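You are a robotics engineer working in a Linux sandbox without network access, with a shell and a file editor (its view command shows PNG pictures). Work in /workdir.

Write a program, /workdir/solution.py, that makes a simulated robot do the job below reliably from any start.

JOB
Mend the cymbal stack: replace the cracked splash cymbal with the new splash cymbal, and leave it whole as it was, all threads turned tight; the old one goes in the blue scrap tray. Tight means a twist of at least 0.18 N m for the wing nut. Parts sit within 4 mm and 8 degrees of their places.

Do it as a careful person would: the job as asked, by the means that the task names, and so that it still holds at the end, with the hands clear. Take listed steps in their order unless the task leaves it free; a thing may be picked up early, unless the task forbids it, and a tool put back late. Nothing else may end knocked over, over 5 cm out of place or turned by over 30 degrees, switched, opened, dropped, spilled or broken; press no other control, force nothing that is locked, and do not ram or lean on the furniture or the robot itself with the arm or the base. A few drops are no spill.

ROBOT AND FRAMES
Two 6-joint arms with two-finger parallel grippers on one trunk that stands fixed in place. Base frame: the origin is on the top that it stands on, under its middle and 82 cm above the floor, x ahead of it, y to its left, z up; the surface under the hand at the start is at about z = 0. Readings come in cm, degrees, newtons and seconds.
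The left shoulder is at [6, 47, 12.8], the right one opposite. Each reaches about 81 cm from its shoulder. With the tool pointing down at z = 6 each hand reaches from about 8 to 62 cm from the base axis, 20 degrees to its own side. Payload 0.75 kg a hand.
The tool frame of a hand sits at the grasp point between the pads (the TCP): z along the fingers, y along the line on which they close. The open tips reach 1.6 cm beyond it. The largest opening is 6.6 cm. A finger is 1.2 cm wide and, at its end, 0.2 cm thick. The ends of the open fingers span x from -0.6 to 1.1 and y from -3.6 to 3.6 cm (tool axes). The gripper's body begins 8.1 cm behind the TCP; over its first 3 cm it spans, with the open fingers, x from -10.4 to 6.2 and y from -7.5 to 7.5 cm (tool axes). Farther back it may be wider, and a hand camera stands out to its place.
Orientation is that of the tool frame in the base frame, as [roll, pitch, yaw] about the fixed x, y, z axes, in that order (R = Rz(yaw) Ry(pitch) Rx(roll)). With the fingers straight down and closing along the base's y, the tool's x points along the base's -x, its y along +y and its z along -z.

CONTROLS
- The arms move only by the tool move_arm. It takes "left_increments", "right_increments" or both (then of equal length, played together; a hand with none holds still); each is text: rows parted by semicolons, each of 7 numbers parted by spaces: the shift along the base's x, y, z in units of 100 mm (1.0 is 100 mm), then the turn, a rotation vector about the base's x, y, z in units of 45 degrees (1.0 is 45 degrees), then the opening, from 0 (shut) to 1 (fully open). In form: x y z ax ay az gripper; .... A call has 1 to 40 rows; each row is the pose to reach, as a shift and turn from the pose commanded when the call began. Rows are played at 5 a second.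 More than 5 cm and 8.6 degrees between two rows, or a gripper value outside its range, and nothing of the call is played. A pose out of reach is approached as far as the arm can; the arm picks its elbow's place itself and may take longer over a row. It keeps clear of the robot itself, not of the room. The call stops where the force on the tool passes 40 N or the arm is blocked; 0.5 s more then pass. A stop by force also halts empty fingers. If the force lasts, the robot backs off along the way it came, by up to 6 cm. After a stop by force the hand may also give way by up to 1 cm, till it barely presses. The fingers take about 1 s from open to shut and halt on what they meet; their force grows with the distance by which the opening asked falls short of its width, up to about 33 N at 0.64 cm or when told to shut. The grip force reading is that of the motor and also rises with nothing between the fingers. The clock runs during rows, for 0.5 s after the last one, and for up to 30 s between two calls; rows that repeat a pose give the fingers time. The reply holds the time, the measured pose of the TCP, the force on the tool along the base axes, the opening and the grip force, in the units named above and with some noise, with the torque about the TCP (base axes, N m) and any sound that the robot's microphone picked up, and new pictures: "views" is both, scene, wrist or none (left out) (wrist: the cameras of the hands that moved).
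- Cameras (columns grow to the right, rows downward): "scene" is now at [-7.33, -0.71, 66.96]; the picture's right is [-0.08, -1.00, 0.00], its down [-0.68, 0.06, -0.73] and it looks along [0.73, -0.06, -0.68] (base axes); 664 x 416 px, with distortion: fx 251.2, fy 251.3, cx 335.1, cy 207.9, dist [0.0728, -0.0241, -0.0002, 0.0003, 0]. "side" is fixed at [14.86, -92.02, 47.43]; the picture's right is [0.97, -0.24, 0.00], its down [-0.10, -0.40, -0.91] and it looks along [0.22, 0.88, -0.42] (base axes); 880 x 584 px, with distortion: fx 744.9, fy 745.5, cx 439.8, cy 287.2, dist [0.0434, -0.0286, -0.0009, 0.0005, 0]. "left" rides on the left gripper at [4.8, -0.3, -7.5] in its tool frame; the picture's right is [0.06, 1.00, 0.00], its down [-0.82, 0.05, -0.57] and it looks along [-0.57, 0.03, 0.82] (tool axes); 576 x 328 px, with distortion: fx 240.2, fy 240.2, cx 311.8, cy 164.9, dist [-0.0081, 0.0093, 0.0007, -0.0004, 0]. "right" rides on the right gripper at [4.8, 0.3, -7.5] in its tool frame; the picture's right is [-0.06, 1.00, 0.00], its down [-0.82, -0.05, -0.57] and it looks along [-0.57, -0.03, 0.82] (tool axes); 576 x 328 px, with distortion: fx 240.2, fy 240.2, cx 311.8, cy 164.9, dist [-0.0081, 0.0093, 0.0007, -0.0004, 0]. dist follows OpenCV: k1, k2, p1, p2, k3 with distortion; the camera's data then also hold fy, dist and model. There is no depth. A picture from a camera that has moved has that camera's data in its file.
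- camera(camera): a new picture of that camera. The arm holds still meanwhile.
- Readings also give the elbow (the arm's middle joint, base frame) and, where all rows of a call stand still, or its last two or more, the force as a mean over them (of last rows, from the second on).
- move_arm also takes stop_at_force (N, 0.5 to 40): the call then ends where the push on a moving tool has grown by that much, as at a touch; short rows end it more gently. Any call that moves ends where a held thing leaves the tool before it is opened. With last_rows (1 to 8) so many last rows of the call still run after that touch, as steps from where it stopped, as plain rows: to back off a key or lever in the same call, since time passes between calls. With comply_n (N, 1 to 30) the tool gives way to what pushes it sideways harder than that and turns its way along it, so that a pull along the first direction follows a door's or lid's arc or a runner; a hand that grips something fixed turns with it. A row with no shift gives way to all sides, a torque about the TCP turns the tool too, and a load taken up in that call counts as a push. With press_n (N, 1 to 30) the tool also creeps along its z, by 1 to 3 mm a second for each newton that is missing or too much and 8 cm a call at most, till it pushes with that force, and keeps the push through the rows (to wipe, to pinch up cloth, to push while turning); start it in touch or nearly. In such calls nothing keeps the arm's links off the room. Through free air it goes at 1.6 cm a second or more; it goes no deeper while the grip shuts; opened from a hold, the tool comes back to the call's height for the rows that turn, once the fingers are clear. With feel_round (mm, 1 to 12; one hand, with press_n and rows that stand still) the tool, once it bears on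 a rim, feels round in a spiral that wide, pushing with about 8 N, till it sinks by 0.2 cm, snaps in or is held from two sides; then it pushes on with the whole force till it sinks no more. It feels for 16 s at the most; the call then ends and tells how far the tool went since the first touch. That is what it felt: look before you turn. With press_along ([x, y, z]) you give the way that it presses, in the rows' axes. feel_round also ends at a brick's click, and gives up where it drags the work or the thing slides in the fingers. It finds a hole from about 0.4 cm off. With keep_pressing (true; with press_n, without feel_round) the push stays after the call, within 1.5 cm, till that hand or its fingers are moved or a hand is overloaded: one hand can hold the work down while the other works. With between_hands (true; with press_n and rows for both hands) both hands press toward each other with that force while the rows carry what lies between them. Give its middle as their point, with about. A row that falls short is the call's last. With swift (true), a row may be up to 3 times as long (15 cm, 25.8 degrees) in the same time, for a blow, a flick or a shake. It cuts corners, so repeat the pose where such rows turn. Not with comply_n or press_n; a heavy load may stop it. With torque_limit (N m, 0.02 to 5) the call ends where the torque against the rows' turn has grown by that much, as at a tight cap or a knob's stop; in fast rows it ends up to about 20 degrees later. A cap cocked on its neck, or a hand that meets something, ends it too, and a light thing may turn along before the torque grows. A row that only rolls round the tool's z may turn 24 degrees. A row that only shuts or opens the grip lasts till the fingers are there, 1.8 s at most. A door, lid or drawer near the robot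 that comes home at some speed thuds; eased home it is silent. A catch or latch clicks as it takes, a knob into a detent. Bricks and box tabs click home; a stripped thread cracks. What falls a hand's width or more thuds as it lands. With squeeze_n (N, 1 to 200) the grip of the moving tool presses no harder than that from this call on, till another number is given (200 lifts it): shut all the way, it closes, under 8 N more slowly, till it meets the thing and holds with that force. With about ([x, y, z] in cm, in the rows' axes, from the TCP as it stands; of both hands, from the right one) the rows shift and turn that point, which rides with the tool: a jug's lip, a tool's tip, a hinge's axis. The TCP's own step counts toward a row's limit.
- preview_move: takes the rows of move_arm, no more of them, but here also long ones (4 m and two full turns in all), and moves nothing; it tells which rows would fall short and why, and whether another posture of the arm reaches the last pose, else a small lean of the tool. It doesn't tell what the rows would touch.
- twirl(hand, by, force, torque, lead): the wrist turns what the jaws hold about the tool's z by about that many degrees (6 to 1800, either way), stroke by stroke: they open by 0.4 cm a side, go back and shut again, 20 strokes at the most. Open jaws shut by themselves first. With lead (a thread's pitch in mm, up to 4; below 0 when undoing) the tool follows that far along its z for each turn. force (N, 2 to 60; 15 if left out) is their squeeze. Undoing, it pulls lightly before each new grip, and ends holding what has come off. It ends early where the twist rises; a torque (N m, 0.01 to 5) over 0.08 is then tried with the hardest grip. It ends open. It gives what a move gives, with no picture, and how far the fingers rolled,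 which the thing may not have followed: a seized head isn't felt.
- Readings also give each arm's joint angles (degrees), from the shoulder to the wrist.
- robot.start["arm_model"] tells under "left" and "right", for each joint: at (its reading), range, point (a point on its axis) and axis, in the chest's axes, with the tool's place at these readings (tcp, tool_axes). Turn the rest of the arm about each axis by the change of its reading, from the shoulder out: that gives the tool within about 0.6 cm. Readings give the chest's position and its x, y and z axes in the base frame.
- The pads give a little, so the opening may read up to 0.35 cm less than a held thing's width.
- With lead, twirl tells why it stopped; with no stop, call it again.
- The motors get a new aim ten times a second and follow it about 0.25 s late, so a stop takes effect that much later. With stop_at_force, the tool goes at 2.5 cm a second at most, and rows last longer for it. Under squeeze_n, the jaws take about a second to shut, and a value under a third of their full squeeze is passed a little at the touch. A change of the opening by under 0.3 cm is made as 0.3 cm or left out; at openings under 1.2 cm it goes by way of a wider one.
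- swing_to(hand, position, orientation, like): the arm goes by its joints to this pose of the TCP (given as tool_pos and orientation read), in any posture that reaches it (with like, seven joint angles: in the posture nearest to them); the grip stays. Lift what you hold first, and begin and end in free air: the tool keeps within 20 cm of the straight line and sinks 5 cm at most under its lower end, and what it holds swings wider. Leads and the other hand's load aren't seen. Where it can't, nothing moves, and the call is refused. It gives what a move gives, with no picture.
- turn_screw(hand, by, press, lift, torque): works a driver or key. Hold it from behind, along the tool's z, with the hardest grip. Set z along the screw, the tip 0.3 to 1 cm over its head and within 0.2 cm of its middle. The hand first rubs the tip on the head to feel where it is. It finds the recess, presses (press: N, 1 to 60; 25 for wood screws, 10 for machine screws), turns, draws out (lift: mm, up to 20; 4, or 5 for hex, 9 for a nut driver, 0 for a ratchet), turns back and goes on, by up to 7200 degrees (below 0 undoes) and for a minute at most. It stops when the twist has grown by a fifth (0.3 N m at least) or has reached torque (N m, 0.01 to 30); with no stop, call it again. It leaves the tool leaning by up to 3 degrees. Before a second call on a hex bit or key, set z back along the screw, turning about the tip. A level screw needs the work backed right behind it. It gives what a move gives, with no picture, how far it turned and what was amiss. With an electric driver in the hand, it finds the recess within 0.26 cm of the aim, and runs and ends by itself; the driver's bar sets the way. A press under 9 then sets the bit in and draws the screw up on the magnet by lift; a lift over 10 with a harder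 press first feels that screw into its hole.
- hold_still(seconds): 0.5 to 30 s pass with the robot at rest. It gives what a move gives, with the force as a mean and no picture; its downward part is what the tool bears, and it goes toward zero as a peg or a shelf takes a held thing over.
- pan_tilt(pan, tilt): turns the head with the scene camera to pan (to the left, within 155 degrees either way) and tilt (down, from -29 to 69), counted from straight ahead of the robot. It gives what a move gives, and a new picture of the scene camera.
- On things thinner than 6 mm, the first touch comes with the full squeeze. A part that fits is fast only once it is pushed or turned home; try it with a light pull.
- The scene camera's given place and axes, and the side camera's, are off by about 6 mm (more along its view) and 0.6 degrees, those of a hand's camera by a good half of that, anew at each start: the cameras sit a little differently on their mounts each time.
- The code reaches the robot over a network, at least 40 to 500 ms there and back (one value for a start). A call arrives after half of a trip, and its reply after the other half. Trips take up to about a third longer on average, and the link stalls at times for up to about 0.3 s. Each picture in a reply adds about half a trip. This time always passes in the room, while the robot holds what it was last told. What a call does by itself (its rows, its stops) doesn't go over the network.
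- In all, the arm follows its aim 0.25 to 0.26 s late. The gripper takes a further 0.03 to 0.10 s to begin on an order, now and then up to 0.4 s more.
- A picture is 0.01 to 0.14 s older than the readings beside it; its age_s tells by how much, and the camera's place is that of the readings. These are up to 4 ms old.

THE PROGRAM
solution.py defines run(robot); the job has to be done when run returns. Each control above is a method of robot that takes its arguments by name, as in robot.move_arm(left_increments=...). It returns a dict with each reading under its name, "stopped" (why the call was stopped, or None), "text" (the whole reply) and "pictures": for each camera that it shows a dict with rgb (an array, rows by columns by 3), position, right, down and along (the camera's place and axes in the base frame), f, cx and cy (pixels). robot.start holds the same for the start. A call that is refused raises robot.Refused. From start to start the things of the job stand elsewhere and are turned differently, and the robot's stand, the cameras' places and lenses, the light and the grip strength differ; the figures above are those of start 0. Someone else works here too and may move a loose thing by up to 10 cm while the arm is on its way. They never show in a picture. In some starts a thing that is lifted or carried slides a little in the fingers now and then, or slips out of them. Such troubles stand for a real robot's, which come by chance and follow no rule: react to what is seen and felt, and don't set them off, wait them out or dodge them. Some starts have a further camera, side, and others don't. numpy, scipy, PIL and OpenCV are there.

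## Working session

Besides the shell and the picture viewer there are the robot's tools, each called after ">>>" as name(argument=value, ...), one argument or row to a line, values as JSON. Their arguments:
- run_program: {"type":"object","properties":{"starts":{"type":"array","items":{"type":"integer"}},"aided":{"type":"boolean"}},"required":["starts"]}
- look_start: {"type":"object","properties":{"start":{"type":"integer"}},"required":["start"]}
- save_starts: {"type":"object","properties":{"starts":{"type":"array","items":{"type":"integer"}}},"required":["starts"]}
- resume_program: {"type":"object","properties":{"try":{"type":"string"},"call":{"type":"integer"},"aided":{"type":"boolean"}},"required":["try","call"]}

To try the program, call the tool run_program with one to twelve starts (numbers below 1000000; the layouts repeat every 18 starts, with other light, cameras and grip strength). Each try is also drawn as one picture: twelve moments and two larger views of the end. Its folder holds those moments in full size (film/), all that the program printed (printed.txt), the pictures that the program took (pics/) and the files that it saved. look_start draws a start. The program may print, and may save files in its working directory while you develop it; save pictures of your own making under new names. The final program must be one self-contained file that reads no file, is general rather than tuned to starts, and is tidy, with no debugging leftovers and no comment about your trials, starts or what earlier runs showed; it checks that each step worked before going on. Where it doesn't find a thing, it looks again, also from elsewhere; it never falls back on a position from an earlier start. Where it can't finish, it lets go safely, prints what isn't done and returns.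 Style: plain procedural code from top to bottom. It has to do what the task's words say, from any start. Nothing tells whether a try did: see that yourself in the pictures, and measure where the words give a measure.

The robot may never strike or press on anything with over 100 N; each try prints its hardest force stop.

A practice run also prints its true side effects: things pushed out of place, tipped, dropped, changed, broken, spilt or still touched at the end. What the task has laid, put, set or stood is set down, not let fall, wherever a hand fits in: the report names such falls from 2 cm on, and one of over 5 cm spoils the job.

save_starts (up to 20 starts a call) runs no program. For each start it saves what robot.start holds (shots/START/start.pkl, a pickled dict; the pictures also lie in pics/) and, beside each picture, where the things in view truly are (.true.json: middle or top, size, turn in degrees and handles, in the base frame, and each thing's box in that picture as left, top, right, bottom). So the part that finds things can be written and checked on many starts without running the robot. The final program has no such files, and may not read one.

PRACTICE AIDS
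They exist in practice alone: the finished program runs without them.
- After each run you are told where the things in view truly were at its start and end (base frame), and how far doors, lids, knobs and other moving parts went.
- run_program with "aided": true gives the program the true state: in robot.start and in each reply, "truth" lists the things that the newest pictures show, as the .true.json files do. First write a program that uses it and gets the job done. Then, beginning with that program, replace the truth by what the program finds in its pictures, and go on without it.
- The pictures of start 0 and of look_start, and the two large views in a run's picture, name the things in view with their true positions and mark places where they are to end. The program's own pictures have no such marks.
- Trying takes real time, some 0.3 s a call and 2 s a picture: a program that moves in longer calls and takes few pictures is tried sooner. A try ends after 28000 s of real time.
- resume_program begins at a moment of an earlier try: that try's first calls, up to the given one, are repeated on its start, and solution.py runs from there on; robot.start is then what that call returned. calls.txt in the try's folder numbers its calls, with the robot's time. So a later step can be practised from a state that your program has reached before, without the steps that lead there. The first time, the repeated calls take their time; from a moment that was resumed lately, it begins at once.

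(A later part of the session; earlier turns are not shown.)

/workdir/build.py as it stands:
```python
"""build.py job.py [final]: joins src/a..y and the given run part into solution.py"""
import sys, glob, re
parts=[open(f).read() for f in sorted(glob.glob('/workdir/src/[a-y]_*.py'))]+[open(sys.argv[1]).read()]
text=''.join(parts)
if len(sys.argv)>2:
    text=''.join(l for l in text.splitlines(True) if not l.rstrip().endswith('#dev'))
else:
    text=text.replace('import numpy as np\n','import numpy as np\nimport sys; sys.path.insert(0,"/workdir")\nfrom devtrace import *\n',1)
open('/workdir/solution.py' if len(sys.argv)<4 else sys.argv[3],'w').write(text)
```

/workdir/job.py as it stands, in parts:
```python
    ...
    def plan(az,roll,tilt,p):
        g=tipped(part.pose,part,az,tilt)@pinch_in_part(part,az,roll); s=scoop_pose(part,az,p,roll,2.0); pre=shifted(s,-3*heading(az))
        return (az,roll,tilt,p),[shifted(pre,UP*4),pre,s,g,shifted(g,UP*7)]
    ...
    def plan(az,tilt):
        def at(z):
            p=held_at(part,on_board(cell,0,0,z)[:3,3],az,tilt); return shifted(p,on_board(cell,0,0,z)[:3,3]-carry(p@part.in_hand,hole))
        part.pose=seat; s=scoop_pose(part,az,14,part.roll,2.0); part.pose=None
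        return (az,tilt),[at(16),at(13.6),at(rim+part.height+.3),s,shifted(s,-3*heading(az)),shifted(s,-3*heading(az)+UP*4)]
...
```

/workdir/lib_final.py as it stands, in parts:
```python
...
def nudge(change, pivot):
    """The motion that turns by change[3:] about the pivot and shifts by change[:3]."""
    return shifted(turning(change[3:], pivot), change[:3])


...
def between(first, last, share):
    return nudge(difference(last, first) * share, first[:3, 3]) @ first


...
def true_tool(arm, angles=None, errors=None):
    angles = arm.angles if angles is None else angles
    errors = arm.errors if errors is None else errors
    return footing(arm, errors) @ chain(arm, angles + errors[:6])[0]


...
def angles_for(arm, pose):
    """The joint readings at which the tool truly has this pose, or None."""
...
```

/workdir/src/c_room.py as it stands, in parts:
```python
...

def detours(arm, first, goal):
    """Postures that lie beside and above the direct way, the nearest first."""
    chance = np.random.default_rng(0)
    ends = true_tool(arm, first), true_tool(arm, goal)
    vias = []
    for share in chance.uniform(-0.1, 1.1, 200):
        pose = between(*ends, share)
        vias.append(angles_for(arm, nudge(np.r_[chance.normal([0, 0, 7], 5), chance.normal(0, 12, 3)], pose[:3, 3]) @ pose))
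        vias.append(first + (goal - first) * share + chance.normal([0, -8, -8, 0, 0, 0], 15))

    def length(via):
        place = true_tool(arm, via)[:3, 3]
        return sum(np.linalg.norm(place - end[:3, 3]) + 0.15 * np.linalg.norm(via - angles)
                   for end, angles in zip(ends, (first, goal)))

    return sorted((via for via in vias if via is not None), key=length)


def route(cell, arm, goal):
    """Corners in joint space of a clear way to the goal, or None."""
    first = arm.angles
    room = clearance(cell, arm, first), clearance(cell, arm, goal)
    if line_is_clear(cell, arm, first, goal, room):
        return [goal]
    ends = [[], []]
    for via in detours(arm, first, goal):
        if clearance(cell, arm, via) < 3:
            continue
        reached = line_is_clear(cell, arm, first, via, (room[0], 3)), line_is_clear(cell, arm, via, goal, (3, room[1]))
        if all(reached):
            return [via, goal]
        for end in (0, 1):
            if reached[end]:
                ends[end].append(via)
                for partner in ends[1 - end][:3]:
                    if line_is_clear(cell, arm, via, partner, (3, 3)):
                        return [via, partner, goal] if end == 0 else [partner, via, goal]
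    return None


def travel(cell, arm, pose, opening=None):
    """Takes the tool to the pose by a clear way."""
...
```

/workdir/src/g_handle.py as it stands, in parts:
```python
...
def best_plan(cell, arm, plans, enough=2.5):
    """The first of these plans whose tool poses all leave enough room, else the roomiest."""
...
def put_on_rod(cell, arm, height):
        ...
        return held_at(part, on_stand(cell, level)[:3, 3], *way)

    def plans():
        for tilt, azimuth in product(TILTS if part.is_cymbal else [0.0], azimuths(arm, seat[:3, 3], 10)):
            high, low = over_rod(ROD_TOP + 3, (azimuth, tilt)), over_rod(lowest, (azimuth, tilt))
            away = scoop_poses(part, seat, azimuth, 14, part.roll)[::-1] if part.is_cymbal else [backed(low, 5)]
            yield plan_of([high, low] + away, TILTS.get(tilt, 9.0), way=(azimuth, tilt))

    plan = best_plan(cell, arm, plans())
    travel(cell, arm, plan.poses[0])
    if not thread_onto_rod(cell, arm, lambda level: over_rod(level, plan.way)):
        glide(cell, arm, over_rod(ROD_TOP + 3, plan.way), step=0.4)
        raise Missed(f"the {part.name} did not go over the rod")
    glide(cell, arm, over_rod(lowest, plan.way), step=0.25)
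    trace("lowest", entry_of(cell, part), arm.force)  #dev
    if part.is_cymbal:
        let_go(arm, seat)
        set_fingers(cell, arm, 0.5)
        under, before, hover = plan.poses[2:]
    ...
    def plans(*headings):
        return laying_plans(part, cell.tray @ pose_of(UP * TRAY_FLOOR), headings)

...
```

```bash
cd /workdir && cat src/f_find.py src/z_run.py src/d_see_parts.py
```

```text
# ------------------------------------------------------------------------- finding the parts again

def fit_part(cell, view, part, guesses, spread, pivot=None, shape=None, search=True):
    """The pose near one of these at which the part lies on the picture's edges, and how well it does."""
    fits = []
    for searching, pose in product((False, True) if search else (False,), guesses):
        middle = carry(pose, UP * part.height / 2) if pivot is None else pivot
        own = likeness(view, ring(pose, 0.6 * part.radius, 0.35 * part.height, 40)[:, 0]) if part is cell.bell else None
        for stage in (searching, False):
            outline = unhidden(cell, view, outline_of(view, shape or part, pose), but=part)
            fit = fit_outline(view, outline, spread, middle, stage, own)
            pose = fit.pose = fit.motion @ pose
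        fit.good = fit.share > (0.7 if part.is_cymbal else 0.5) and fit.count > 40
        fit.good &= part is not cell.felt or np.median(redness(view, ring(pose, 1.2, 1.9, 8)[:, 0])) > 0.1
        fits.append(fit)
        if fit.good and fit.share > 0.93:
            break
    fit = max(fits, key=lambda fit: (fit.good, fit.share))
    trace("fit", part.name, carry(inverse(cell.board), fit.pose[:3, 3]), rotation_vector(fit.pose), share=fit.share, n=fit.count, miss=fit.miss)  #dev
    return fit


def redness(view, points):
    red, green, blue = np.moveaxis(sample(cv2.blur(view.shade, (5, 5)), project(view, points)), -1, 0)
    return (red - 2 * green + blue) / (red + 0.02)


def see_again(cell, view, part, shift=0.4, lean=2.0, guesses=None):
    """Corrects the pose of a resting part from a picture. Tells whether the part is there."""
    spread = spread_of(shift, shift, 0.2, lean, lean, 10 if part is cell.nut else 0.01)
    fit = fit_part(cell, view, part, guesses or [part.pose], spread)
    note(cell, "again", view, part, fit.pose)  #dev
    if fit.good:
        part.pose, part.last_place = fit.pose, fit.pose[:3, 3]
    return fit.good


def see_held(cell, arm):
    """Measures how the part sits in the fingers: a cymbal from the head, the others from the hand."""
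    part = arm.held
    view = look(cell, "scene" if part.is_cymbal else arm.name)
    tool = true_tool(arm)
    pivot, pose = carry(tool, UP * 0.6), tool @ part.in_hand
    fits = []
    for wide in (1, 3):
        sizes = (0.3, 0.1, 0.3, 2.0, 2.0, 1.0) if part.is_cymbal else (0.15, 0.03, 0.15, 0.7, 3.0, 1.0)
        spread = spread_of(*np.multiply(sizes, wide), axes=tool[:3, :3])
        shape = squashed(part, 0.92) if part is cell.felt else part
        fits.append(fit_part(cell, view, part, [pose], spread, pivot, shape))
        if fits[-1].share > 0.8:
            break
    fit = max(fits, key=lambda fit: fit.share)
    if part is cell.felt:
        fits = [fit_part(cell, view, part, [fit.pose], spread, pivot, squashed(part, share), search=False)
                for share in np.arange(0.83, 1.0, 0.02)]
        fit = min(fits, key=lambda fit: fit.miss)
    note(cell, "held", view, part, fit.pose)  #dev
    trace("held change", change_of(inverse(tool) @ fit.pose @ inverse(part.in_hand), part.in_hand[:3, 3]))  #dev
    if fit.good:
        part.in_hand = inverse(tool) @ fit.pose
    return fit.good


def resting_axes(cell, part):
    """The ways in which the part may lie on a flat top, each with the height of its origin."""
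    if part is cell.nut:
        return [(rotation(UP * spin), 0.0) for spin in range(0, 180, 15)]
    return [(np.eye(3), 0.0)]


def poses_on_rod(cell, part):
    spins = range(0, 180, 30) if part is cell.nut else [0]
    return [on_stand(cell, part.seat + rise) @ turning(UP * spin) for spin in spins for rise in (0, 0.7)]


def search_view(cell, view, part, around, reach):
    """Tries the part's outline at all places near this one and fits it at the likeliest."""
    field = edge_directions(view, 2.0)
    tile = np.array(list(product(np.arange(-3, 3, 0.3), np.arange(-3, 3, 0.3), [0.0])))
    steps = np.arange(-round(reach / 6), round(reach / 6) + 1) * 6
    guesses = []
    for middle in np.array(list(product(steps + around[0], steps + around[1], [0.0]))):
        places = middle + tile
        places[:, 2] = floor_under(cell, places)
        places = places[in_sight(view, places + UP)]
        if part is cell.felt and len(places):
            places = places[redness(view, places + UP * 1.6) > 0.1]
        for axes, height in resting_axes(cell, part) if len(places) else []:
            outline = outline_of(view, part, pose_of(places.mean(axis=0) + UP * height, axes)) - places.mean(axis=0)
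            outline = outline[::1 + len(outline) // 70]
            scores = agreement(field, *pixels_and_normals(view, outline + places[:, None, None])) / len(outline)
            guesses.append((scores.max(), pose_of(places[scores.argmax()] + UP * height, axes)))
    guesses.sort(key=lambda guess: -guess[0])
    trace("guesses", [(round(float(g[0]), 2), carry(inverse(cell.board), g[1][:3, 3]).round(1).tolist()) for g in guesses[:4]])  #dev
    return bool(guesses) and see_again(cell, view, part, 0.25, 1.0, [pose for _, pose in guesses[:4]])


def look_from(cell, arm, target, distance, turns=(0, 30, -30, 60, -60)):
    """A picture of the target by this hand's camera, or None if the hand cannot get there."""
    outward = azimuth_of(target - arm.points[0])
    for turn, pitch, roll in product(turns, (65, 80, 50, 35), (0, 180)):
        pose = aimed_at(target, tool_axes(outward + turn, pitch, roll), distance, 25)
        if room_at(cell, arm, pose) > 3:
            travel(cell, arm, pose)
            return look(cell, arm.name)
    return None


def find_part(cell, part):
    """Looks for a part that is not where it was: on the rod, near its last place, then all over."""
    part.pose = None
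    free = [arm for arm in cell.arms.values() if not arm.held]
    around = part.last_place * [1, 1, 0] + UP
    for arm in free:
        set_fingers(cell, arm, 1.0)
    stations = [(around, 28, (0, 30, -30)), (around, 30, (50, 70)), (around, 30, (-50, -70))]
    stations += [(on_board(cell, x, y, 1)[:3, 3], 32, (0, 30, -30)) for x in (-14, 4) for y in (0, -22, 22)]
    for target, distance, turns in stations:
        arm = min(free, key=lambda arm: np.linalg.norm(target - arm.points[0]))
        view = look_from(cell, arm, target, distance, turns)
        if view is None:
            continue
        if np.linalg.norm(around - on_stand(cell, 1)[:3, 3]) < 3:
            if see_again(cell, view, part, 0.15, 4, poses_on_rod(cell, part)) and on_rod(cell, part):
                return
            part.pose = None
        if search_view(cell, view, part, target, 18):
            return
    raise Unfinished(f"the {part.name} was not found again")


def see_tray(cell):
    """Corrects the tray's pose from its blue patch in the head's picture. Tells how far it had moved, or None."""
    view = look(cell, "scene")
    red, _, blue = np.moveaxis(view.shade, -1, 0)
    view.shade = view.light = np.dstack([4 * np.clip((blue - red) / (blue + red + 0.05), 0.05, 0.25)] * 3)
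    box = solid_of(np.array(list(product(*[(0.25 - TRAY_WIDTH / 2, TRAY_WIDTH / 2 - 0.25)] * 2, (MAT_TOP, TRAY_TOP)))))
    pose = cell.tray
    for shift, turn in ((4, 10), (0.6, 2)):
        outline = unhidden(cell, view, carry(pose, silhouette(carry(inverse(pose), view.pose[:3, 3]), box))[::2])
        fit = fit_outline(view, outline, spread_of(shift, shift, 0.01, 0.01, 0.01, turn), pose[:3, 3])
        pose = fit.motion @ pose
    trace("tray", difference(pose, cell.tray), share=fit.share, n=fit.count)  #dev
    if fit.share < 0.4 or fit.count < 40:
        return None
    before, cell.tray = cell.tray, pose
    return np.linalg.norm(pose[:3, 3] - before[:3, 3])
# --------------------------------------------------------------------------------------- the job

def set_up(cell):
    """Raises the hands out of the head's view, finds the board and learns the arms' errors."""
    if resumed(cell): return  #dev
    cell.arms = {name: set_up_arm(cell.robot.start, name) for name in HANDS}
    set_up_parts(cell)
    take_readings(cell, cell.robot.start)
    for arm in cell.arms.values():
        get_in_step(cell, arm)
        play(cell, arm, in_rows(arm, arm.angles, angles_for(arm, rest_pose(arm))))
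    find_board(cell)
    trace("board", cell.board[:3, 3], azimuth_of(cell.board[:3, 0]), cell.head_error[:3, 3], rotation_vector(cell.head_error))  #dev
    for arm in cell.arms.values():
        learn_arm(cell, arm)
        trace("errors", arm.errors)  #dev
        stand_by(cell, arm)


def hand_for(cell, part):
    if part.is_cymbal:
        return cell.arms["right" if part is cell.cracked else "left"]
    return other_arm(cell, nut_arm(cell)) if nut_arm(cell).held else nut_arm(cell)


def take(cell, part):
    """Sees to it that a hand holds the part, with the other hand out of its way."""
    arm = holder_of(cell, part) or hand_for(cell, part)
    if arm.held not in (None, part):
        hand_over(cell, arm)
    stand_by(cell, other_arm(cell, arm))
    if part is cell.nut and on_rod(cell, part):
        unscrew_nut(cell, arm)
    elif not arm.held:
        (pick_cymbal if part.is_cymbal else pick_small)(cell, arm, part)
    return arm


def things_left(cell):
    """What the job still lacks, as far as the places of the parts are known."""
    left = [f"the {part.name} is not on the rod" for part in cell.order if not on_rod(cell, part)]
    left += [f"the {part.name} lies askew" for part in stack_of(cell) if part.is_cymbal and lean_of(part) > 5]
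    left += ["the cracked splash is not in the scrap tray"] * (not in_tray(cell, cell.cracked))
    return left + ["the wing nut is not tight"] * (not cell.tight)


def inspect(cell):
    """With both hands clear, looks once more at the cymbals and the tray. Tells whether all is well."""
    for arm in cell.arms.values():
        stand_by(cell, arm)
    see_tray(cell)
    view = look(cell, "scene")
    for part in (cell.bell, cell.new, cell.cracked):
        if not see_again(cell, view, part, 0.3 if on_rod(cell, part) else 1.0):
            part.pose = None
    return not things_left(cell)


def next_step(cell):
    """Does the next thing that the places of the parts call for. Tells whether the job is done."""
    lost = [part for part in cell.parts if pose_now(cell, part) is None]
    stack = stack_of(cell)
    sound = stack == cell.order[:len(stack)] and not any(part.is_cymbal and lean_of(part) > 5 for part in stack[:-1])
    due = cell.order[len(stack)] if sound and len(stack) < 4 and in_tray(cell, cell.cracked) else None
    spare = [arm for arm in cell.arms.values() if arm.held in (cell.nut, cell.felt) and arm.held is not due]
    trace("STEP", [part.name for part in stack], "lost", [part.name for part in lost], "held", [arm.held and arm.held.name for arm in cell.arms.values()])  #dev
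    checkpoint(cell, "step")  #dev
    if lost:
        find_part(cell, lost[0])
    elif spare:
        park(cell, spare[0])
    elif not sound:
        take(cell, stack[-1])
    elif not in_tray(cell, cell.cracked):
        lay_in_tray(cell, take(cell, cell.cracked))
    elif stack and stack[-1].is_cymbal and lean_of(stack[-1]) > 2.5:
        nudge_level(cell, hand_for(cell, cell.felt), stack[-1])
    elif due:
        put_on_rod(cell, take(cell, due), due.seat + THREAD_LENGTH * (due is cell.nut))
    elif not cell.tight:
        tighten_nut(cell, nut_arm(cell))
    else:
        return inspect(cell)
    return False


def attempt(cell, action, *arguments):
    """Does the action and returns what it returns, or reports what went wrong with it."""
    try:
        return action(cell, *arguments)
    except (Missed, cell.robot.Refused) as trouble:
        print(f"Setback: {trouble}.")
        trace("MISSED", trouble)  #dev
        cell.setbacks += 1
        return None


def mend(cell):
    for _ in range(80):
        setbacks = cell.setbacks
        if attempt(cell, next_step):
            return
        if cell.setbacks > 15:
            break
        if cell.setbacks > setbacks:
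            for arm in cell.arms.values():
                attempt(cell, back_off, arm)
                if arm.held in (cell.nut, cell.felt):
                    attempt(cell, park, arm)
    raise Unfinished("too many steps went wrong")


def put_everything_down(cell):
    for arm, _ in product(cell.arms.values(), range(3)):
        attempt(cell, back_off, arm)
        if arm.held:
            attempt(cell, lay_aside if arm.held.is_cymbal else park, arm)
        attempt(cell, stand_by, arm)


def run(robot):
    robot = Logged(robot)  #dev
    cell = SimpleNamespace(robot=robot, setbacks=0)
    try:
        set_up(cell)
    except (Unfinished, Missed, robot.Refused) as trouble:
        print(f"Nothing is done: {trouble}.")
        return
    try:
        mend(cell)
        print("Done: the new splash is on the stack, the wing nut is tight, the cracked splash is in the tray.")
    except Unfinished as trouble:
        put_everything_down(cell)
        print(f"Stopped, because {trouble}. Not done: {'; '.join(things_left(cell)) or 'the last check'}.")
# ------------------------------------------------------------------------------------- the parts

def solid_of(corners):
    return SimpleNamespace(corners=corners, planes=np.unique(ConvexHull(corners).equations.round(4), axis=0))


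def drum(radius, low, high):
    count = 12 + 4 * int(radius * 4)
    return solid_of(np.vstack([ring(np.eye(4), radius, height, count)[:, 0] for height in (low, high)]))


def circles(*sizes):
    return np.vstack([ring(np.eye(4), radius, height, 12 + 4 * int(radius * 4)) for radius, height in sizes])


def cymbal(name, shape, seat):
    rings = ((1, 0, 18), (0.65, 0.3, 12), (0.3, 0.6, 6), (0.01, 1, 1))
    hull = np.vstack([ring(np.eye(4), out * shape.radius, up * shape.height, count)[:, 0] for out, up, count in rings])
    return SimpleNamespace(name=name, seat=seat, hull=hull, is_cymbal=True, entry=shape.height - 0.1, **vars(shape))


def small_part(name, seat, solids, creases, squeeze):
    corners = np.vstack([solid.corners for solid in solids])
    radius, height = np.hypot(corners[:, 0], corners[:, 1]).max(), corners[:, 2].max()
    hull = np.vstack([ring(np.eye(4), radius, z, 6)[:, 0] for z in (0, height)])
    return SimpleNamespace(name=name, seat=seat, hull=hull, is_cymbal=False, entry=0.0, radius=radius, height=height,
                           solids=solids, creases=creases, squeeze=squeeze)


def squashed(part, share):
    """The soft part as it looks when it is pressed to this share of its width."""
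    solids = [solid_of(solid.corners * [1, share, 1]) for solid in part.solids]
    return small_part(part.name, part.seat, solids, part.creases * [1, share, 1], part.squeeze)


def set_up_parts(cell):
    """A part's frame has its origin under its middle and z along its hole; the nut's wings lie along y."""
    wings = [solid_of(np.array(list(product((-0.22, 0.22), (0.83 * y, 2.57 * y), (0.88, 2.7))))) for y in (1, -1)]
    cell.nut = small_part("wing nut", NUT_SEAT, [drum(1.6, 0, 0.5), drum(0.9, 0.5, 2.1)] + wings,
                          circles((0.9, 2.1), (0.435, 2.1), (1.6, 0.5), (1.6, 0), (0.435, 0)), squeeze=200)
    cell.felt = small_part("red felt", FELT_SEAT, [drum(1.7, 0, 2.4)],
                           circles((1.7, 0), (1.7, 2.4), (0.56, 0), (0.56, 2.4)), squeeze=2.5)
    cell.bell = cymbal("bell cymbal", BELL, BELL_RIM)
    cell.cracked = cymbal("cracked splash", SPLASH, SPLASH_RIM)
    cell.new = cymbal("new splash", SPLASH, SPLASH_RIM)
    cell.parts = [cell.nut, cell.bell, cell.felt, cell.cracked, cell.new]
    cell.order = [cell.new, cell.felt, cell.bell, cell.nut]
    cell.tight = False


def on_board(cell, x, y, z):
    return cell.board @ pose_of((x, y, z))


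def on_stand(cell, height):
    return on_board(cell, *cell.stand, height)


def lay_out(cell, board):
    """Puts all things where they belong on a board with this pose."""
    cell.board, cell.stand = board, np.zeros(2)
    cell.tray = on_board(cell, *TRAY_MIDDLE, 0)
    for part in cell.parts:
        part.pose = on_board(cell, *NEW_PEG, NEW_RIM) if part is cell.new else on_stand(cell, part.seat)
        part.last_place = part.pose[:3, 3]


def entry_of(cell, part):
    """Where the rod enters the part, counted from the rod's foot."""
    return carry(inverse(on_stand(cell, 0)) @ pose_now(cell, part), UP * part.entry)


def round_rod(cell, part):
    x, y, z = entry_of(cell, part)
    return np.hypot(x, y) < 0.7 and 5 < z < ROD_TOP - 0.4


def on_rod(cell, part):
    return part.pose is not None and round_rod(cell, part)


def stack_of(cell):
    return sorted((part for part in cell.parts if on_rod(cell, part)), key=lambda part: part.seat)


def move_stand(cell, shift):
    """Notes that the loose stand has shifted on the board, with all that is on its rod."""
    trace("STAND", cell.stand, shift)  #dev
    for part in stack_of(cell):
        part.pose = shifted(part.pose, cell.board[:3, :2] @ shift)
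    cell.stand = cell.stand + shift


def lean_of(part):
    return angle_between(part.pose[:3, 2], UP)


def in_tray(cell, part):
    if part.pose is None:
        return False
    pose = inverse(cell.tray) @ part.pose
    return np.abs(pose[:2, 3]).max() < 5 and pose[2, 3] < TRAY_FLOOR + 0.7 and angle_between(pose[:3, 2], UP) < 5
```

```bash
cd /workdir && cat src/h_nut.py; cat /tmp/f.py; cat /tmp/c.py; cat ks.py
```

```text
# ------------------------------------------------------------------------------- turning the nut

# For long turns the half-open fingers work like a spanner: each pushes one wing round, so they do
# not drag the loose stand about. They meet the wings this many degrees before lining up with them.
SPANNER_WIDTH, SPANNER_LAG = 3.1, 45


def nut_arm(cell):
    return min(cell.arms.values(), key=lambda arm: np.linalg.norm(cell.board[:3, 3] - arm.points[0]))


def wing_angle(cell, arm, direction, lag=0):
    """The hand's turn, clockwise from straight out, at which it meets the wings with most travel left."""
    turn = azimuth_of(cell.nut.pose[:3, 3] - arm.points[0]) - azimuth_of(cell.nut.pose[:3, 0])
    return direction * ((direction * turn - lag + 90) % 180 - 90)


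def over_nut(cell, arm, turn, rise):
    place = cell.nut.pose[:3, 3] + UP * rise
    return pose_of(place, tool_axes(azimuth_of(place - arm.points[0]) - turn, 90, 0))


def see_nut_on_rod(cell, arm):
    """Brings the open hand over the nut and measures where it is and how its wings stand."""
    nut = cell.nut
    travel(cell, arm, over_nut(cell, arm, wing_angle(cell, arm, 1), 7), 1.0)
    view, pose = look(cell, arm.name), nut.pose
    guesses = [pose @ turning(UP * spin) for spin in range(0, 180, 30)]
    fit = fit_part(cell, view, nut, guesses, spread_of(0.3, 0.3, 0.02, 0.5, 0.5, 10))
    if fit.good:
        fit.pose[2, 3] = pose[2, 3]
    else:
        fit = fit_part(cell, view, nut, poses_on_rod(cell, nut), spread_of(0.3, 0.3, 0.2, 0.5, 0.5, 10))
    note(cell, "again", view, nut, fit.pose)  #dev
    if not fit.good:
        nut.pose = None
        raise Missed("the wing nut is not seen on the rod")
    shift = carry(inverse(on_stand(cell, 0)), fit.pose[:3, 3])[:2]
    if np.linalg.norm(shift) > 0.15:
        move_stand(cell, shift)
    nut.pose = pose_of(fit.pose[:3, 3], rotation(UP * azimuth_of(fit.pose[:3, 0])))


def place_hand(cell, arm, pose):
    """Turns the open hand and sets it at a pose round the nut."""
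    if not arm.in_step:
        get_in_step(cell, arm)
    angles = angles_for(arm, pose)
    if angles is None:
        raise Unfinished("the wing nut is out of reach")
    roll_hand(cell, arm, twist_of(arm, angles) - twist_of(arm), 20)
    if np.linalg.norm(true_tool(arm)[:3, 3] - pose[:3, 3]) > 0.6:
        glide(cell, arm, pose, step=0.6)
    settle(cell, arm, pose, (0.1, 0.1, 0.25))


def turn_nut(cell, arm, angle, step, slack=0.0, **options):
    """Rolls the hand, clockwise from above, and keeps track of the nut. Returns how far the nut went."""
    before = twist_of(arm)
    roll_hand(cell, arm, angle, step, **options)
    turned = twist_of(arm) - before
    turned -= np.clip(turned, -slack, slack)
    cell.nut.pose = cell.nut.pose @ shifted(turning(-UP * turned), -UP * THREAD_PITCH * turned / 360)
    trace("turn", angle, turned, "%.3f" % cell.nut.pose[2, 3], true_tool(arm)[:3, 3] - cell.nut.pose[:3, 3], arm.width, "T", cell.reply[arm.name + "_ft_torque"][2], "F", arm.force[2], cell.reply["stopped"])  #dev
    return abs(turned)


def spin_nut(cell, arm, direction):
    """Turns the nut on by up to half a turn. Tells whether it ran freely."""
    first = wing_angle(cell, arm, direction, SPANNER_LAG) - 20 * direction
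    middle = over_nut(cell, arm, 0, 2.8) @ pose_of((-0.15, 0, 0))
    place_hand(cell, arm, middle @ turning(UP * first))
    set_fingers(cell, arm, SPANNER_WIDTH / 6.6, squeeze_n=200)
    angle = 105 * direction - first
    free = turn_nut(cell, arm, angle, 15, 20, torque_limit=0.25) > abs(angle) - 30
    set_fingers(cell, arm, 1.0)
    return free


def grip_wings(cell, arm, direction, rise=2.2):
    place_hand(cell, arm, over_nut(cell, arm, wing_angle(cell, arm, direction), rise))
    set_fingers(cell, arm, 0.0, squeeze_n=cell.nut.squeeze)
    if not 4.8 < arm.width < 5.5:
        leave_nut(cell, arm)
        raise Missed("the fingers missed the nut's wings")


def leave_nut(cell, arm):
    set_fingers(cell, arm, 1.0)
    glide(cell, arm, shifted(true_tool(arm), UP * 5), step=0.7)


def brace(cell, arm, rise):
    """Aims the hand this far above the nut that it grips, so that it pulls or presses with some newtons."""
    if not arm.in_step:
        get_in_step(cell, arm)
    command = arm.angles - droop(arm, arm.angles) + np.linalg.solve(jacobian(arm, arm.angles), [0, 0, rise, 0, 0, 0])
    send_rows(cell, arm, [(arm.command + command) / 2, command, command], 0.0)


def turn_pressing(cell, arm, angle):
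    """Turns the nut while pressing on it, which steadies the stand and eases the thread."""
    grip_wings(cell, arm, np.sign(angle))
    brace(cell, arm, -0.5)
    return turn_nut(cell, arm, angle, 4, torque_limit=0.4)


def draw_off_nut(cell, arm):
    """Pulls lightly at the nut and lifts it off the rod. If it does not come, it is let down again."""
    grip_wings(cell, arm, -1, rise=1.2)
    nut, tool = cell.nut, true_tool(arm)
    glide(cell, arm, shifted(tool, UP * 1.3), step=0.25)
    trace("pull", true_tool(arm)[2, 3] - tool[2, 3], arm.force)  #dev
    if true_tool(arm)[2, 3] < tool[2, 3] + 0.6:
        glide(cell, arm, shifted(tool, -UP * 0.3), step=0.25)
        set_fingers(cell, arm, 1.0)
        return False
    nut.pose[2, 3] = NUT_SEAT + THREAD_LENGTH
    note_held(arm, nut, inverse(tool) @ nut.pose)
    glide(cell, arm, shifted(tool, UP * (ROD_TOP + 2.5 - NUT_SEAT - THREAD_LENGTH)), step=0.3)
    see_held(cell, arm)
    return True


def unscrew_nut(cell, arm):
    """Turns the nut up to the end of its thread and takes it off."""
    see_nut_on_rod(cell, arm)
    cell.tight, easy = False, cell.nut.pose[2, 3] > NUT_SEAT + 0.1
    for _ in range(30):
        if easy:
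            easy = spin_nut(cell, arm, -1)
        else:
            easy = turn_pressing(cell, arm, -60) > 50 and cell.nut.pose[2, 3] > NUT_SEAT
            set_fingers(cell, arm, 1.0)
        if cell.nut.pose[2, 3] > NUT_SEAT + THREAD_LENGTH + 0.09 and draw_off_nut(cell, arm):
            return
    leave_nut(cell, arm)
    raise Missed("the wing nut does not come loose")


def twist_borne(cell, arm, direction):
    """Tries to turn the gripped nut by a few degrees. Returns the twist that this took."""
    turned, twist = 0.0, 0.0
    for _ in range(8):
        turned += turn_nut(cell, arm, (1.0 if twist > 0.2 else 2.0) * direction, 2, rests=2)
        twist = direction * cell.reply[arm.name + "_ft_torque"][2]
        if twist > FIRM + 0.03 or turned > 2.5:
            break
    return twist


def nut_is_firm(cell, arm):
    """A tight nut resists both ways. It is drawn up for this test, as pressing on it eases its thread."""
    brace(cell, arm, 0.35)
    firm = twist_borne(cell, arm, -1) > FIRM and twist_borne(cell, arm, 1) > FIRM
    trace("FIRM", "%.3f" % cell.nut.pose[2, 3], firm, arm.force[2])  #dev
    brace(cell, arm, 0)
    set_fingers(cell, arm, 1.0)
    return firm


def ease_off_nut(cell, arm):
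    """Two turns back let the stack spring up, so that the nut can bed down on it anew."""
    for _ in range(4):
        spin_nut(cell, arm, -1)
    leave_nut(cell, arm)


def tighten_nut(cell, arm):
    """Spins the nut down to the stack, then turns it on in short strokes until it is firm twice running."""
    stand_by(cell, other_arm(cell, arm))
    see_nut_on_rod(cell, arm)
    if cell.nut.pose[2, 3] > NUT_SEAT + 0.08:
        while cell.nut.pose[2, 3] > NUT_SEAT + 0.08 and spin_nut(cell, arm, 1):
            pass
        leave_nut(cell, arm)
        where(cell, "down")  #dev
        see_nut_on_rod(cell, arm)
    firm = 0
    while firm < 2 and cell.nut.pose[2, 3] > NUT_SEAT - 0.4:
        stalled = turn_pressing(cell, arm, 15 if firm else 45) < 10
        firm = firm + 1 if nut_is_firm(cell, arm) else 0
        where(cell, "stroke")  #dev
        if stalled and not firm:
            ease_off_nut(cell, arm)
            raise Missed("the wing nut caught before it was tight")
    leave_nut(cell, arm)
    cell.tight = firm == 2
    if not cell.tight:
        raise Unfinished("the wing nut does not get tight")
import sys; sys.path.insert(0,'/workdir')
import ks, numpy as np, time, collections
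from multiprocessing import Pool
L=ks.L
def one(seed):
    rr=L.route; R=[]
    def route(cell,arm,goal):
        t=time.process_time(); r=rr(cell,arm,goal); t=time.process_time()-t
        if r:
            P=np.array([L.true_tool(arm,q)[:3,3] for a,b in zip([arm.angles]+r,r) for q in np.linspace(a,b,8)])
            rows=sum(len(L.in_rows(arm,a,b,2.0)) for a,b in zip([arm.angles]+r,r))
            R.append((sys._getframe(2).f_code.co_name+':'+(arm.held.name[:3] if arm.held else ''),len(r),P[:,2].max(),rows,t))
        return r
    L.route=route
    out=ks.job((seed,'')); L.route=rr
    if out[2]!='done' or out[4]: print(out[0],out[2],out[4])
    return R
R=sum(Pool(2).map(one,range(18)),[]); by=collections.defaultdict(list)
for r in R: by[r[0]].append(r[1:])
for k,v in by.items(): v=np.array(v); print('%-22s n%3d mean'%(k,len(v)),v.mean(0).round(1),'max',v.max(0).round(1))
import sys; sys.path.insert(0,'/workdir')
import ks, numpy as np, contextlib
L=ks.L
rb=ks.real_best
def dbg(cell,arm,plans,enough=2.5):
    plans=list(plans)
    try:
        r=rb(cell,arm,plans,enough); print('plan',sys._getframe(2).f_code.co_name,arm.name,round(r.room,2),{k:v for k,v in vars(r).items() if np.isscalar(v)},'pitch',round(np.degrees(np.arcsin(-r.poses[1][2,2]))) if len(r.poses)>1 else ''); return r
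    except L.Missed:
        p=arm.held; print('in hand',p.in_hand[:3,3],'axis',p.in_hand[:3,2],'pitch',np.degrees(np.arcsin(-p.in_hand[2,2])),'board',cell.board[:3,3],'err',arm.errors[:9])
        for pl in plans[:5]+plans[24:27]: print([float(round(L.room_at(cell,arm,q,False),1)) for q in pl.poses],round(pl.room,1),pl.poses[1][:3,3],L.angles_for(arm,pl.poses[0]))
        raise
ks.real_best=dbg
rr=L.route
def route(cell,arm,goal):
    r=rr(cell,arm,goal)
    if r is None: print('no route',sys._getframe(2).f_code.co_name,arm.angles,goal,L.clearance(cell,arm,arm.angles),L.clearance(cell,arm,goal),arm.opening,arm.held and arm.held.name); raise SystemExit
    return r
L.route=route
ks.contextlib=type('x',(),{'redirect_stdout':staticmethod(lambda o:contextlib.nullcontext())})
for s in sys.argv[2:]:
    try: ks.job((int(s),sys.argv[1]))
    except SystemExit: pass
# offline kinematic simulation of the planners (no physics, no pictures)
import sys,glob,pickle,subprocess,traceback,io,contextlib,collections,time,numpy as np
from types import SimpleNamespace
subprocess.run('python build.py src/z_run.py final /workdir/lib_final.py',shell=True)
import lib_final as L
np.set_printoptions(precision=2,suppress=True,linewidth=200)
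BASE=sorted(glob.glob('runs/058_start*/c_6[0-9]_*.pkl')+glob.glob('runs/058_start*/c_5[0-9]_*.pkl'))
LAYOUTS=[(28.3,0),(38.3,-10),(38.3,10),(38.3,-5),(33.3,-5),(33.3,5)]
class Refused(Exception): pass
LOG=[]; RNG=None; SLIDE=0
def caller(k=2):
    f=sys._getframe(k); return f.f_code.co_name
def play(cell,arm,path,opening=None):
    arm.angles=arm.command=np.array(path[-1]); arm.in_step=True
    if opening is not None:
        arm.opening=opening
        if not arm.held: arm.width=6.6*opening
def settle(cell,arm,pose,*a):
    q=L.angles_for(arm,pose)
    if q is not None: play(cell,arm,[q])
    return True
def set_fingers(cell,arm,opening,**k):
    arm.opening=opening; arm.width=6.6*opening if opening>0 or caller()!='grip_wings' else 5.1
def take_hold(cell,arm,part,in_hand,widths):
    part._sag=0; arm.opening=0; arm.width=np.mean(widths); L.note_held(arm,part,in_hand); return True
def roll_hand(cell,arm,angle,*a,**k):
    arm.angles=arm.command=arm.angles+np.eye(6)[5]*L.twist_of(arm,[angle]*6)
def see_held(cell,arm):
    if SLIDE and RNG.uniform()<SLIDE:
        p=arm.held; d=RNG.normal(size=3)*[.5,0,.5,][:3]
        sag=0
        if p.is_cymbal:
            sag=RNG.uniform(0,10)-getattr(p,'_sag',0); p._sag=getattr(p,'_sag',0)+sag; sag*=-np.sign(p.in_hand[1,2]); d*=.6
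        if not L.round_rod(cell,p) and np.linalg.norm(L.entry_of(cell,p)-L.UP*L.ROD_TOP)>1.2:
            p.in_hand=L.nudge(np.r_[d,-sag,RNG.normal()*6,0],(0,0,.6))@p.in_hand
        elif p.is_cymbal: p._sag-=sag*-np.sign(p.in_hand[1,2])
    return True
real_best=L.best_plan
def best_plan(cell,arm,plans,enough=2.5):
    who=caller().replace('<genexpr>',''); who+=':'+(arm.held.name.split()[0] if arm.held else getattr(sys._getframe(1).f_locals.get('part'),'name','-').split()[0]); t=time.process_time()
    try: p=real_best(cell,arm,plans,enough)
    except L.Missed: LOG.append((who,0,time.process_time()-t)); raise
    LOG.append((who,p.room,time.process_time()-t)); return p
def fit_part(cell,view,part,guesses,*a,**k): return SimpleNamespace(good=True,pose=guesses[0].copy())
def stub():
    L.play,L.settle,L.set_fingers,L.take_hold,L.roll_hand,L.see_held,L.best_plan,L.fit_part=play,settle,set_fingers,take_hold,roll_hand,see_held,best_plan,fit_part
    L.look=lambda *a:None; L.see_tray=lambda c:0.0; L.get_in_step=lambda c,a:None; L.brace=lambda *a:None
    L.nut_is_firm=lambda c,a:(set_fingers(c,a,1.0),c.nut.pose[2,3]<10.93)[1]
    L.learn_from=lambda c,a,v:a.sightings.append(0)
def make(seed,place=None,yaw=0,scale=1.0):
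    global RNG; RNG=rng=np.random.default_rng(seed)
    d=pickle.load(open(BASE[seed%len(BASE)],'rb'))[1]; cell=SimpleNamespace(**d); cell.robot=SimpleNamespace(Refused=Refused); cell.setbacks=0
    L.set_up_parts(cell)
    place=LAYOUTS[seed%6] if place is None else place
    L.lay_out(cell,L.pose_of((*(np.array(place)+rng.normal(size=2)*.5),0),L.rotation(L.UP*(yaw+rng.normal()*.6))))
    for a in cell.arms.values():
        a.errors=rng.normal(size=17)*L.ERROR_SIZE*scale; a.held=None; a.opening=1.0; a.width=6.6; play(cell,a,[L.angles_for(a,L.rest_pose(a))])
    return cell,place
def job(args):
    global SLIDE
    seed,mode=args; stub(); LOG.clear(); SLIDE=.25 if 's' in mode else 0
    r=np.random.default_rng(seed+999)
    cell,place=make(seed) if 'w' not in mode else make(seed,(r.uniform(27,40),r.uniform(-11,11)),r.uniform(-5,5))
    out=io.StringIO(); end='done'
    with contextlib.redirect_stdout(out):
        try:
            for a in cell.arms.values(): a.sightings=[]; L.learn_arm(cell,a); L.stand_by(cell,a); LOG.append(('learn',len(a.sightings),0))
            L.mend(cell)
        except (L.Unfinished,L.Missed) as e: end=str(e)
        except Exception: end=traceback.format_exc()
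    return seed,place,end,list(LOG),out.getvalue()
if __name__=='__main__':
    from multiprocessing import Pool
    n=int(sys.argv[1]); mode=sys.argv[2] if len(sys.argv)>2 else ''
    res=Pool(2).map(job,[(s,mode) for s in range(n)],1)
    by=collections.defaultdict(list)
    for seed,place,end,log,out in res:
        if end!='done' or out: print(seed,np.array(place),end,dict(collections.Counter(out.splitlines())),[w for w,r,t in log if r==0][:1])
        for w,r,t in log[:40]: by[w].append((r,t))
    for w,v in by.items(): v=np.array(v); print('%-24s n %3d room'%(w,len(v)),np.percentile(v[:,0],[0,2,10,50]),'cpu max %.1f'%v[:,1].max())
```

```bash
cd /workdir && python - <<'E'
import re
p='src/g_handle.py'; s=open(p).read()
s=s.replace("    plan = best_plan(cell, arm, plans())\n    travel(cell, arm, plan.poses[0])\n    if not thread_onto_rod","    plan = best_plan(cell, arm, plans(), 2.0 if part.is_cymbal else 2.5)\n    travel(cell, arm, plan.poses[0])\n    if not thread_onto_rod")
open(p,'w').write(s)
p='src/c_room.py'; s=open(p).read()
s=s.replace('''def detours(arm, first, goal):
    """Postures that lie beside and above the direct way, the nearest first."""
    chance = np.random.default_rng(0)
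    ends = true_tool(arm, first), true_tool(arm, goal)
    vias = []
    for share in chance.uniform(-0.1, 1.1, 200):
        pose = between(*ends, share)
        vias.append(angles_for(arm, nudge(np.r_[chance.normal([0, 0, 7], 5), chance.normal(0, 12, 3)], pose[:3, 3]) @ pose))
        vias.append(first + (goal - first) * share + chance.normal([0, -8, -8, 0, 0, 0], 15))
''','''def detours(arm, first, goal, width):
    """Postures that lie beside and above the direct way, the nearest first."""
    chance = np.random.default_rng(0)
    ends = true_tool(arm, first), true_tool(arm, goal)
    vias = []
    for share in chance.uniform(-0.1, 1.1, 200):
        pose = between(*ends, share)
        aside = width * chance.normal([0, 0, 7, 0, 0, 0], [5, 5, 5, 12, 12, 12])
        vias.append(angles_for(arm, nudge(aside, pose[:3, 3]) @ pose))
        vias.append(first + (goal - first) * share + width * chance.normal([0, -8, -8, 0, 0, 0], 15))
''')
s=s.replace('''    for via in detours(arm, first, goal):
''','''    for via in (via for width in (1, 2) for via in detours(arm, first, goal, width)):
''')
s=s.replace("for partner in ends[1 - end][:3]:","for partner in ends[1 - end][:2] + ends[1 - end][2:][-2:]:")
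open(p,'w').write(s)
E
time python /tmp/f.py
```

```text
learn_arm:             n360 mean [ 1.  20.6 23.5  0. ] max [ 2.  32.2 69.   0.3]
stand_by:              n108 mean [ 1.  30.1 23.6  0. ] max [ 2.  30.8 56.   0.3]
see_nut_on_rod:        n 54 mean [ 1.  22.7 15.5  0. ] max [ 1.  30.7 24.   0. ]
park:win               n 18 mean [ 3.  18.  20.   0.3] max [ 3.  20.  30.   0.5]
pick_cymbal:           n 54 mean [ 2.1 20.6 26.   0.3] max [ 3.  30.1 55.   0.6]
stand_by:bel           n 36 mean [ 1.4 26.6 40.6  0.2] max [ 2.  29.3 61.   0.5]
pick_small:            n 54 mean [ 1.8 22.6 32.7  0.2] max [ 3.  30.  58.   0.5]
park:red               n 18 mean [ 3.  18.8 16.8  0.5] max [ 3.  20.6 19.   0.7]
lay_in_tray:cra        n 18 mean [ 2.8 21.9 15.1  0.4] max [ 3.  22.7 16.   0.5]
hand_over:bel          n 18 mean [ 1.1 26.4 58.6  0.1] max [ 2.  26.7 61.   0.4]
hand_over:             n 18 mean [ 2.  30.  26.2  0.4] max [ 2.  30.  28.   0.4]
put_on_rod:new         n 18 mean [ 2.5 21.5 17.1  0.4] max [ 3.  22.2 19.   0.5]
put_on_rod:red         n 18 mean [ 2.3 18.7 13.4  0.3] max [ 3.  19.2 18.   0.3]
put_on_rod:bel         n 18 mean [ 1.  27.  62.2  0.1] max [ 1.  32.1 64.   0.1]
put_on_rod:win         n 18 mean [ 2.1 18.4 14.1  0.3] max [ 3.  18.9 23.   0.4]
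real	1m9.231s
user	2m15.682s
sys	0m0.138s
```

```bash
cd /workdir && time python ks.py 96 s 2>&1 | cut -c1-260 | tail -50
```

```text
27 [38.3 -5. ] done {'Setback: the right arm cannot follow a line that the step needs.': 1} []
learn                    n 192 room [10. 10. 10. 10.] cpu max 0.0
park:wing                n  96 room [1.89 1.91 1.92 2.04] cpu max 0.1
pick_cymbal:bell         n  96 room [1.56 1.58 1.69 1.89] cpu max 0.4
stand_by:bell            n 192 room [3.19 3.29 3.6  4.36] cpu max 0.0
pick_small:red           n 192 room [1.92 2.53 2.7  3.2 ] cpu max 0.7
park:red                 n  96 room [1.02 1.1  1.61 3.21] cpu max 0.1
pick_cymbal:cracked      n  96 room [3.19 3.19 3.19 3.19] cpu max 0.0
lay_in_tray:cracked      n 192 room [1.1  1.3  1.3  1.54] cpu max 0.1
hand_over:bell           n  96 room [5.85 6.71 7.06 7.39] cpu max 0.0
pick_cymbal:new          n  96 room [1.38 1.38 1.38 1.38] cpu max 0.3
put_on_rod:new           n  96 room [1.81 2.04 2.04 2.08] cpu max 0.1
put_on_rod:red           n  96 room [3.64 4.59 4.65 5.88] cpu max 0.0
put_on_rod:bell          n  96 room [2.12 2.12 2.12 2.12] cpu max 0.0
pick_small:wing          n  96 room [1.5  2.08 2.53 3.2 ] cpu max 0.2
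put_on_rod:wing          n  96 room [7.13 7.93 8.42 8.85] cpu max 0.0
real	5m57.875s
user	11m48.827s
sys	0m0.142s
```

```bash
cd /workdir && ./mk && wc -l solution.py
```

```text
1926 solution.py
```

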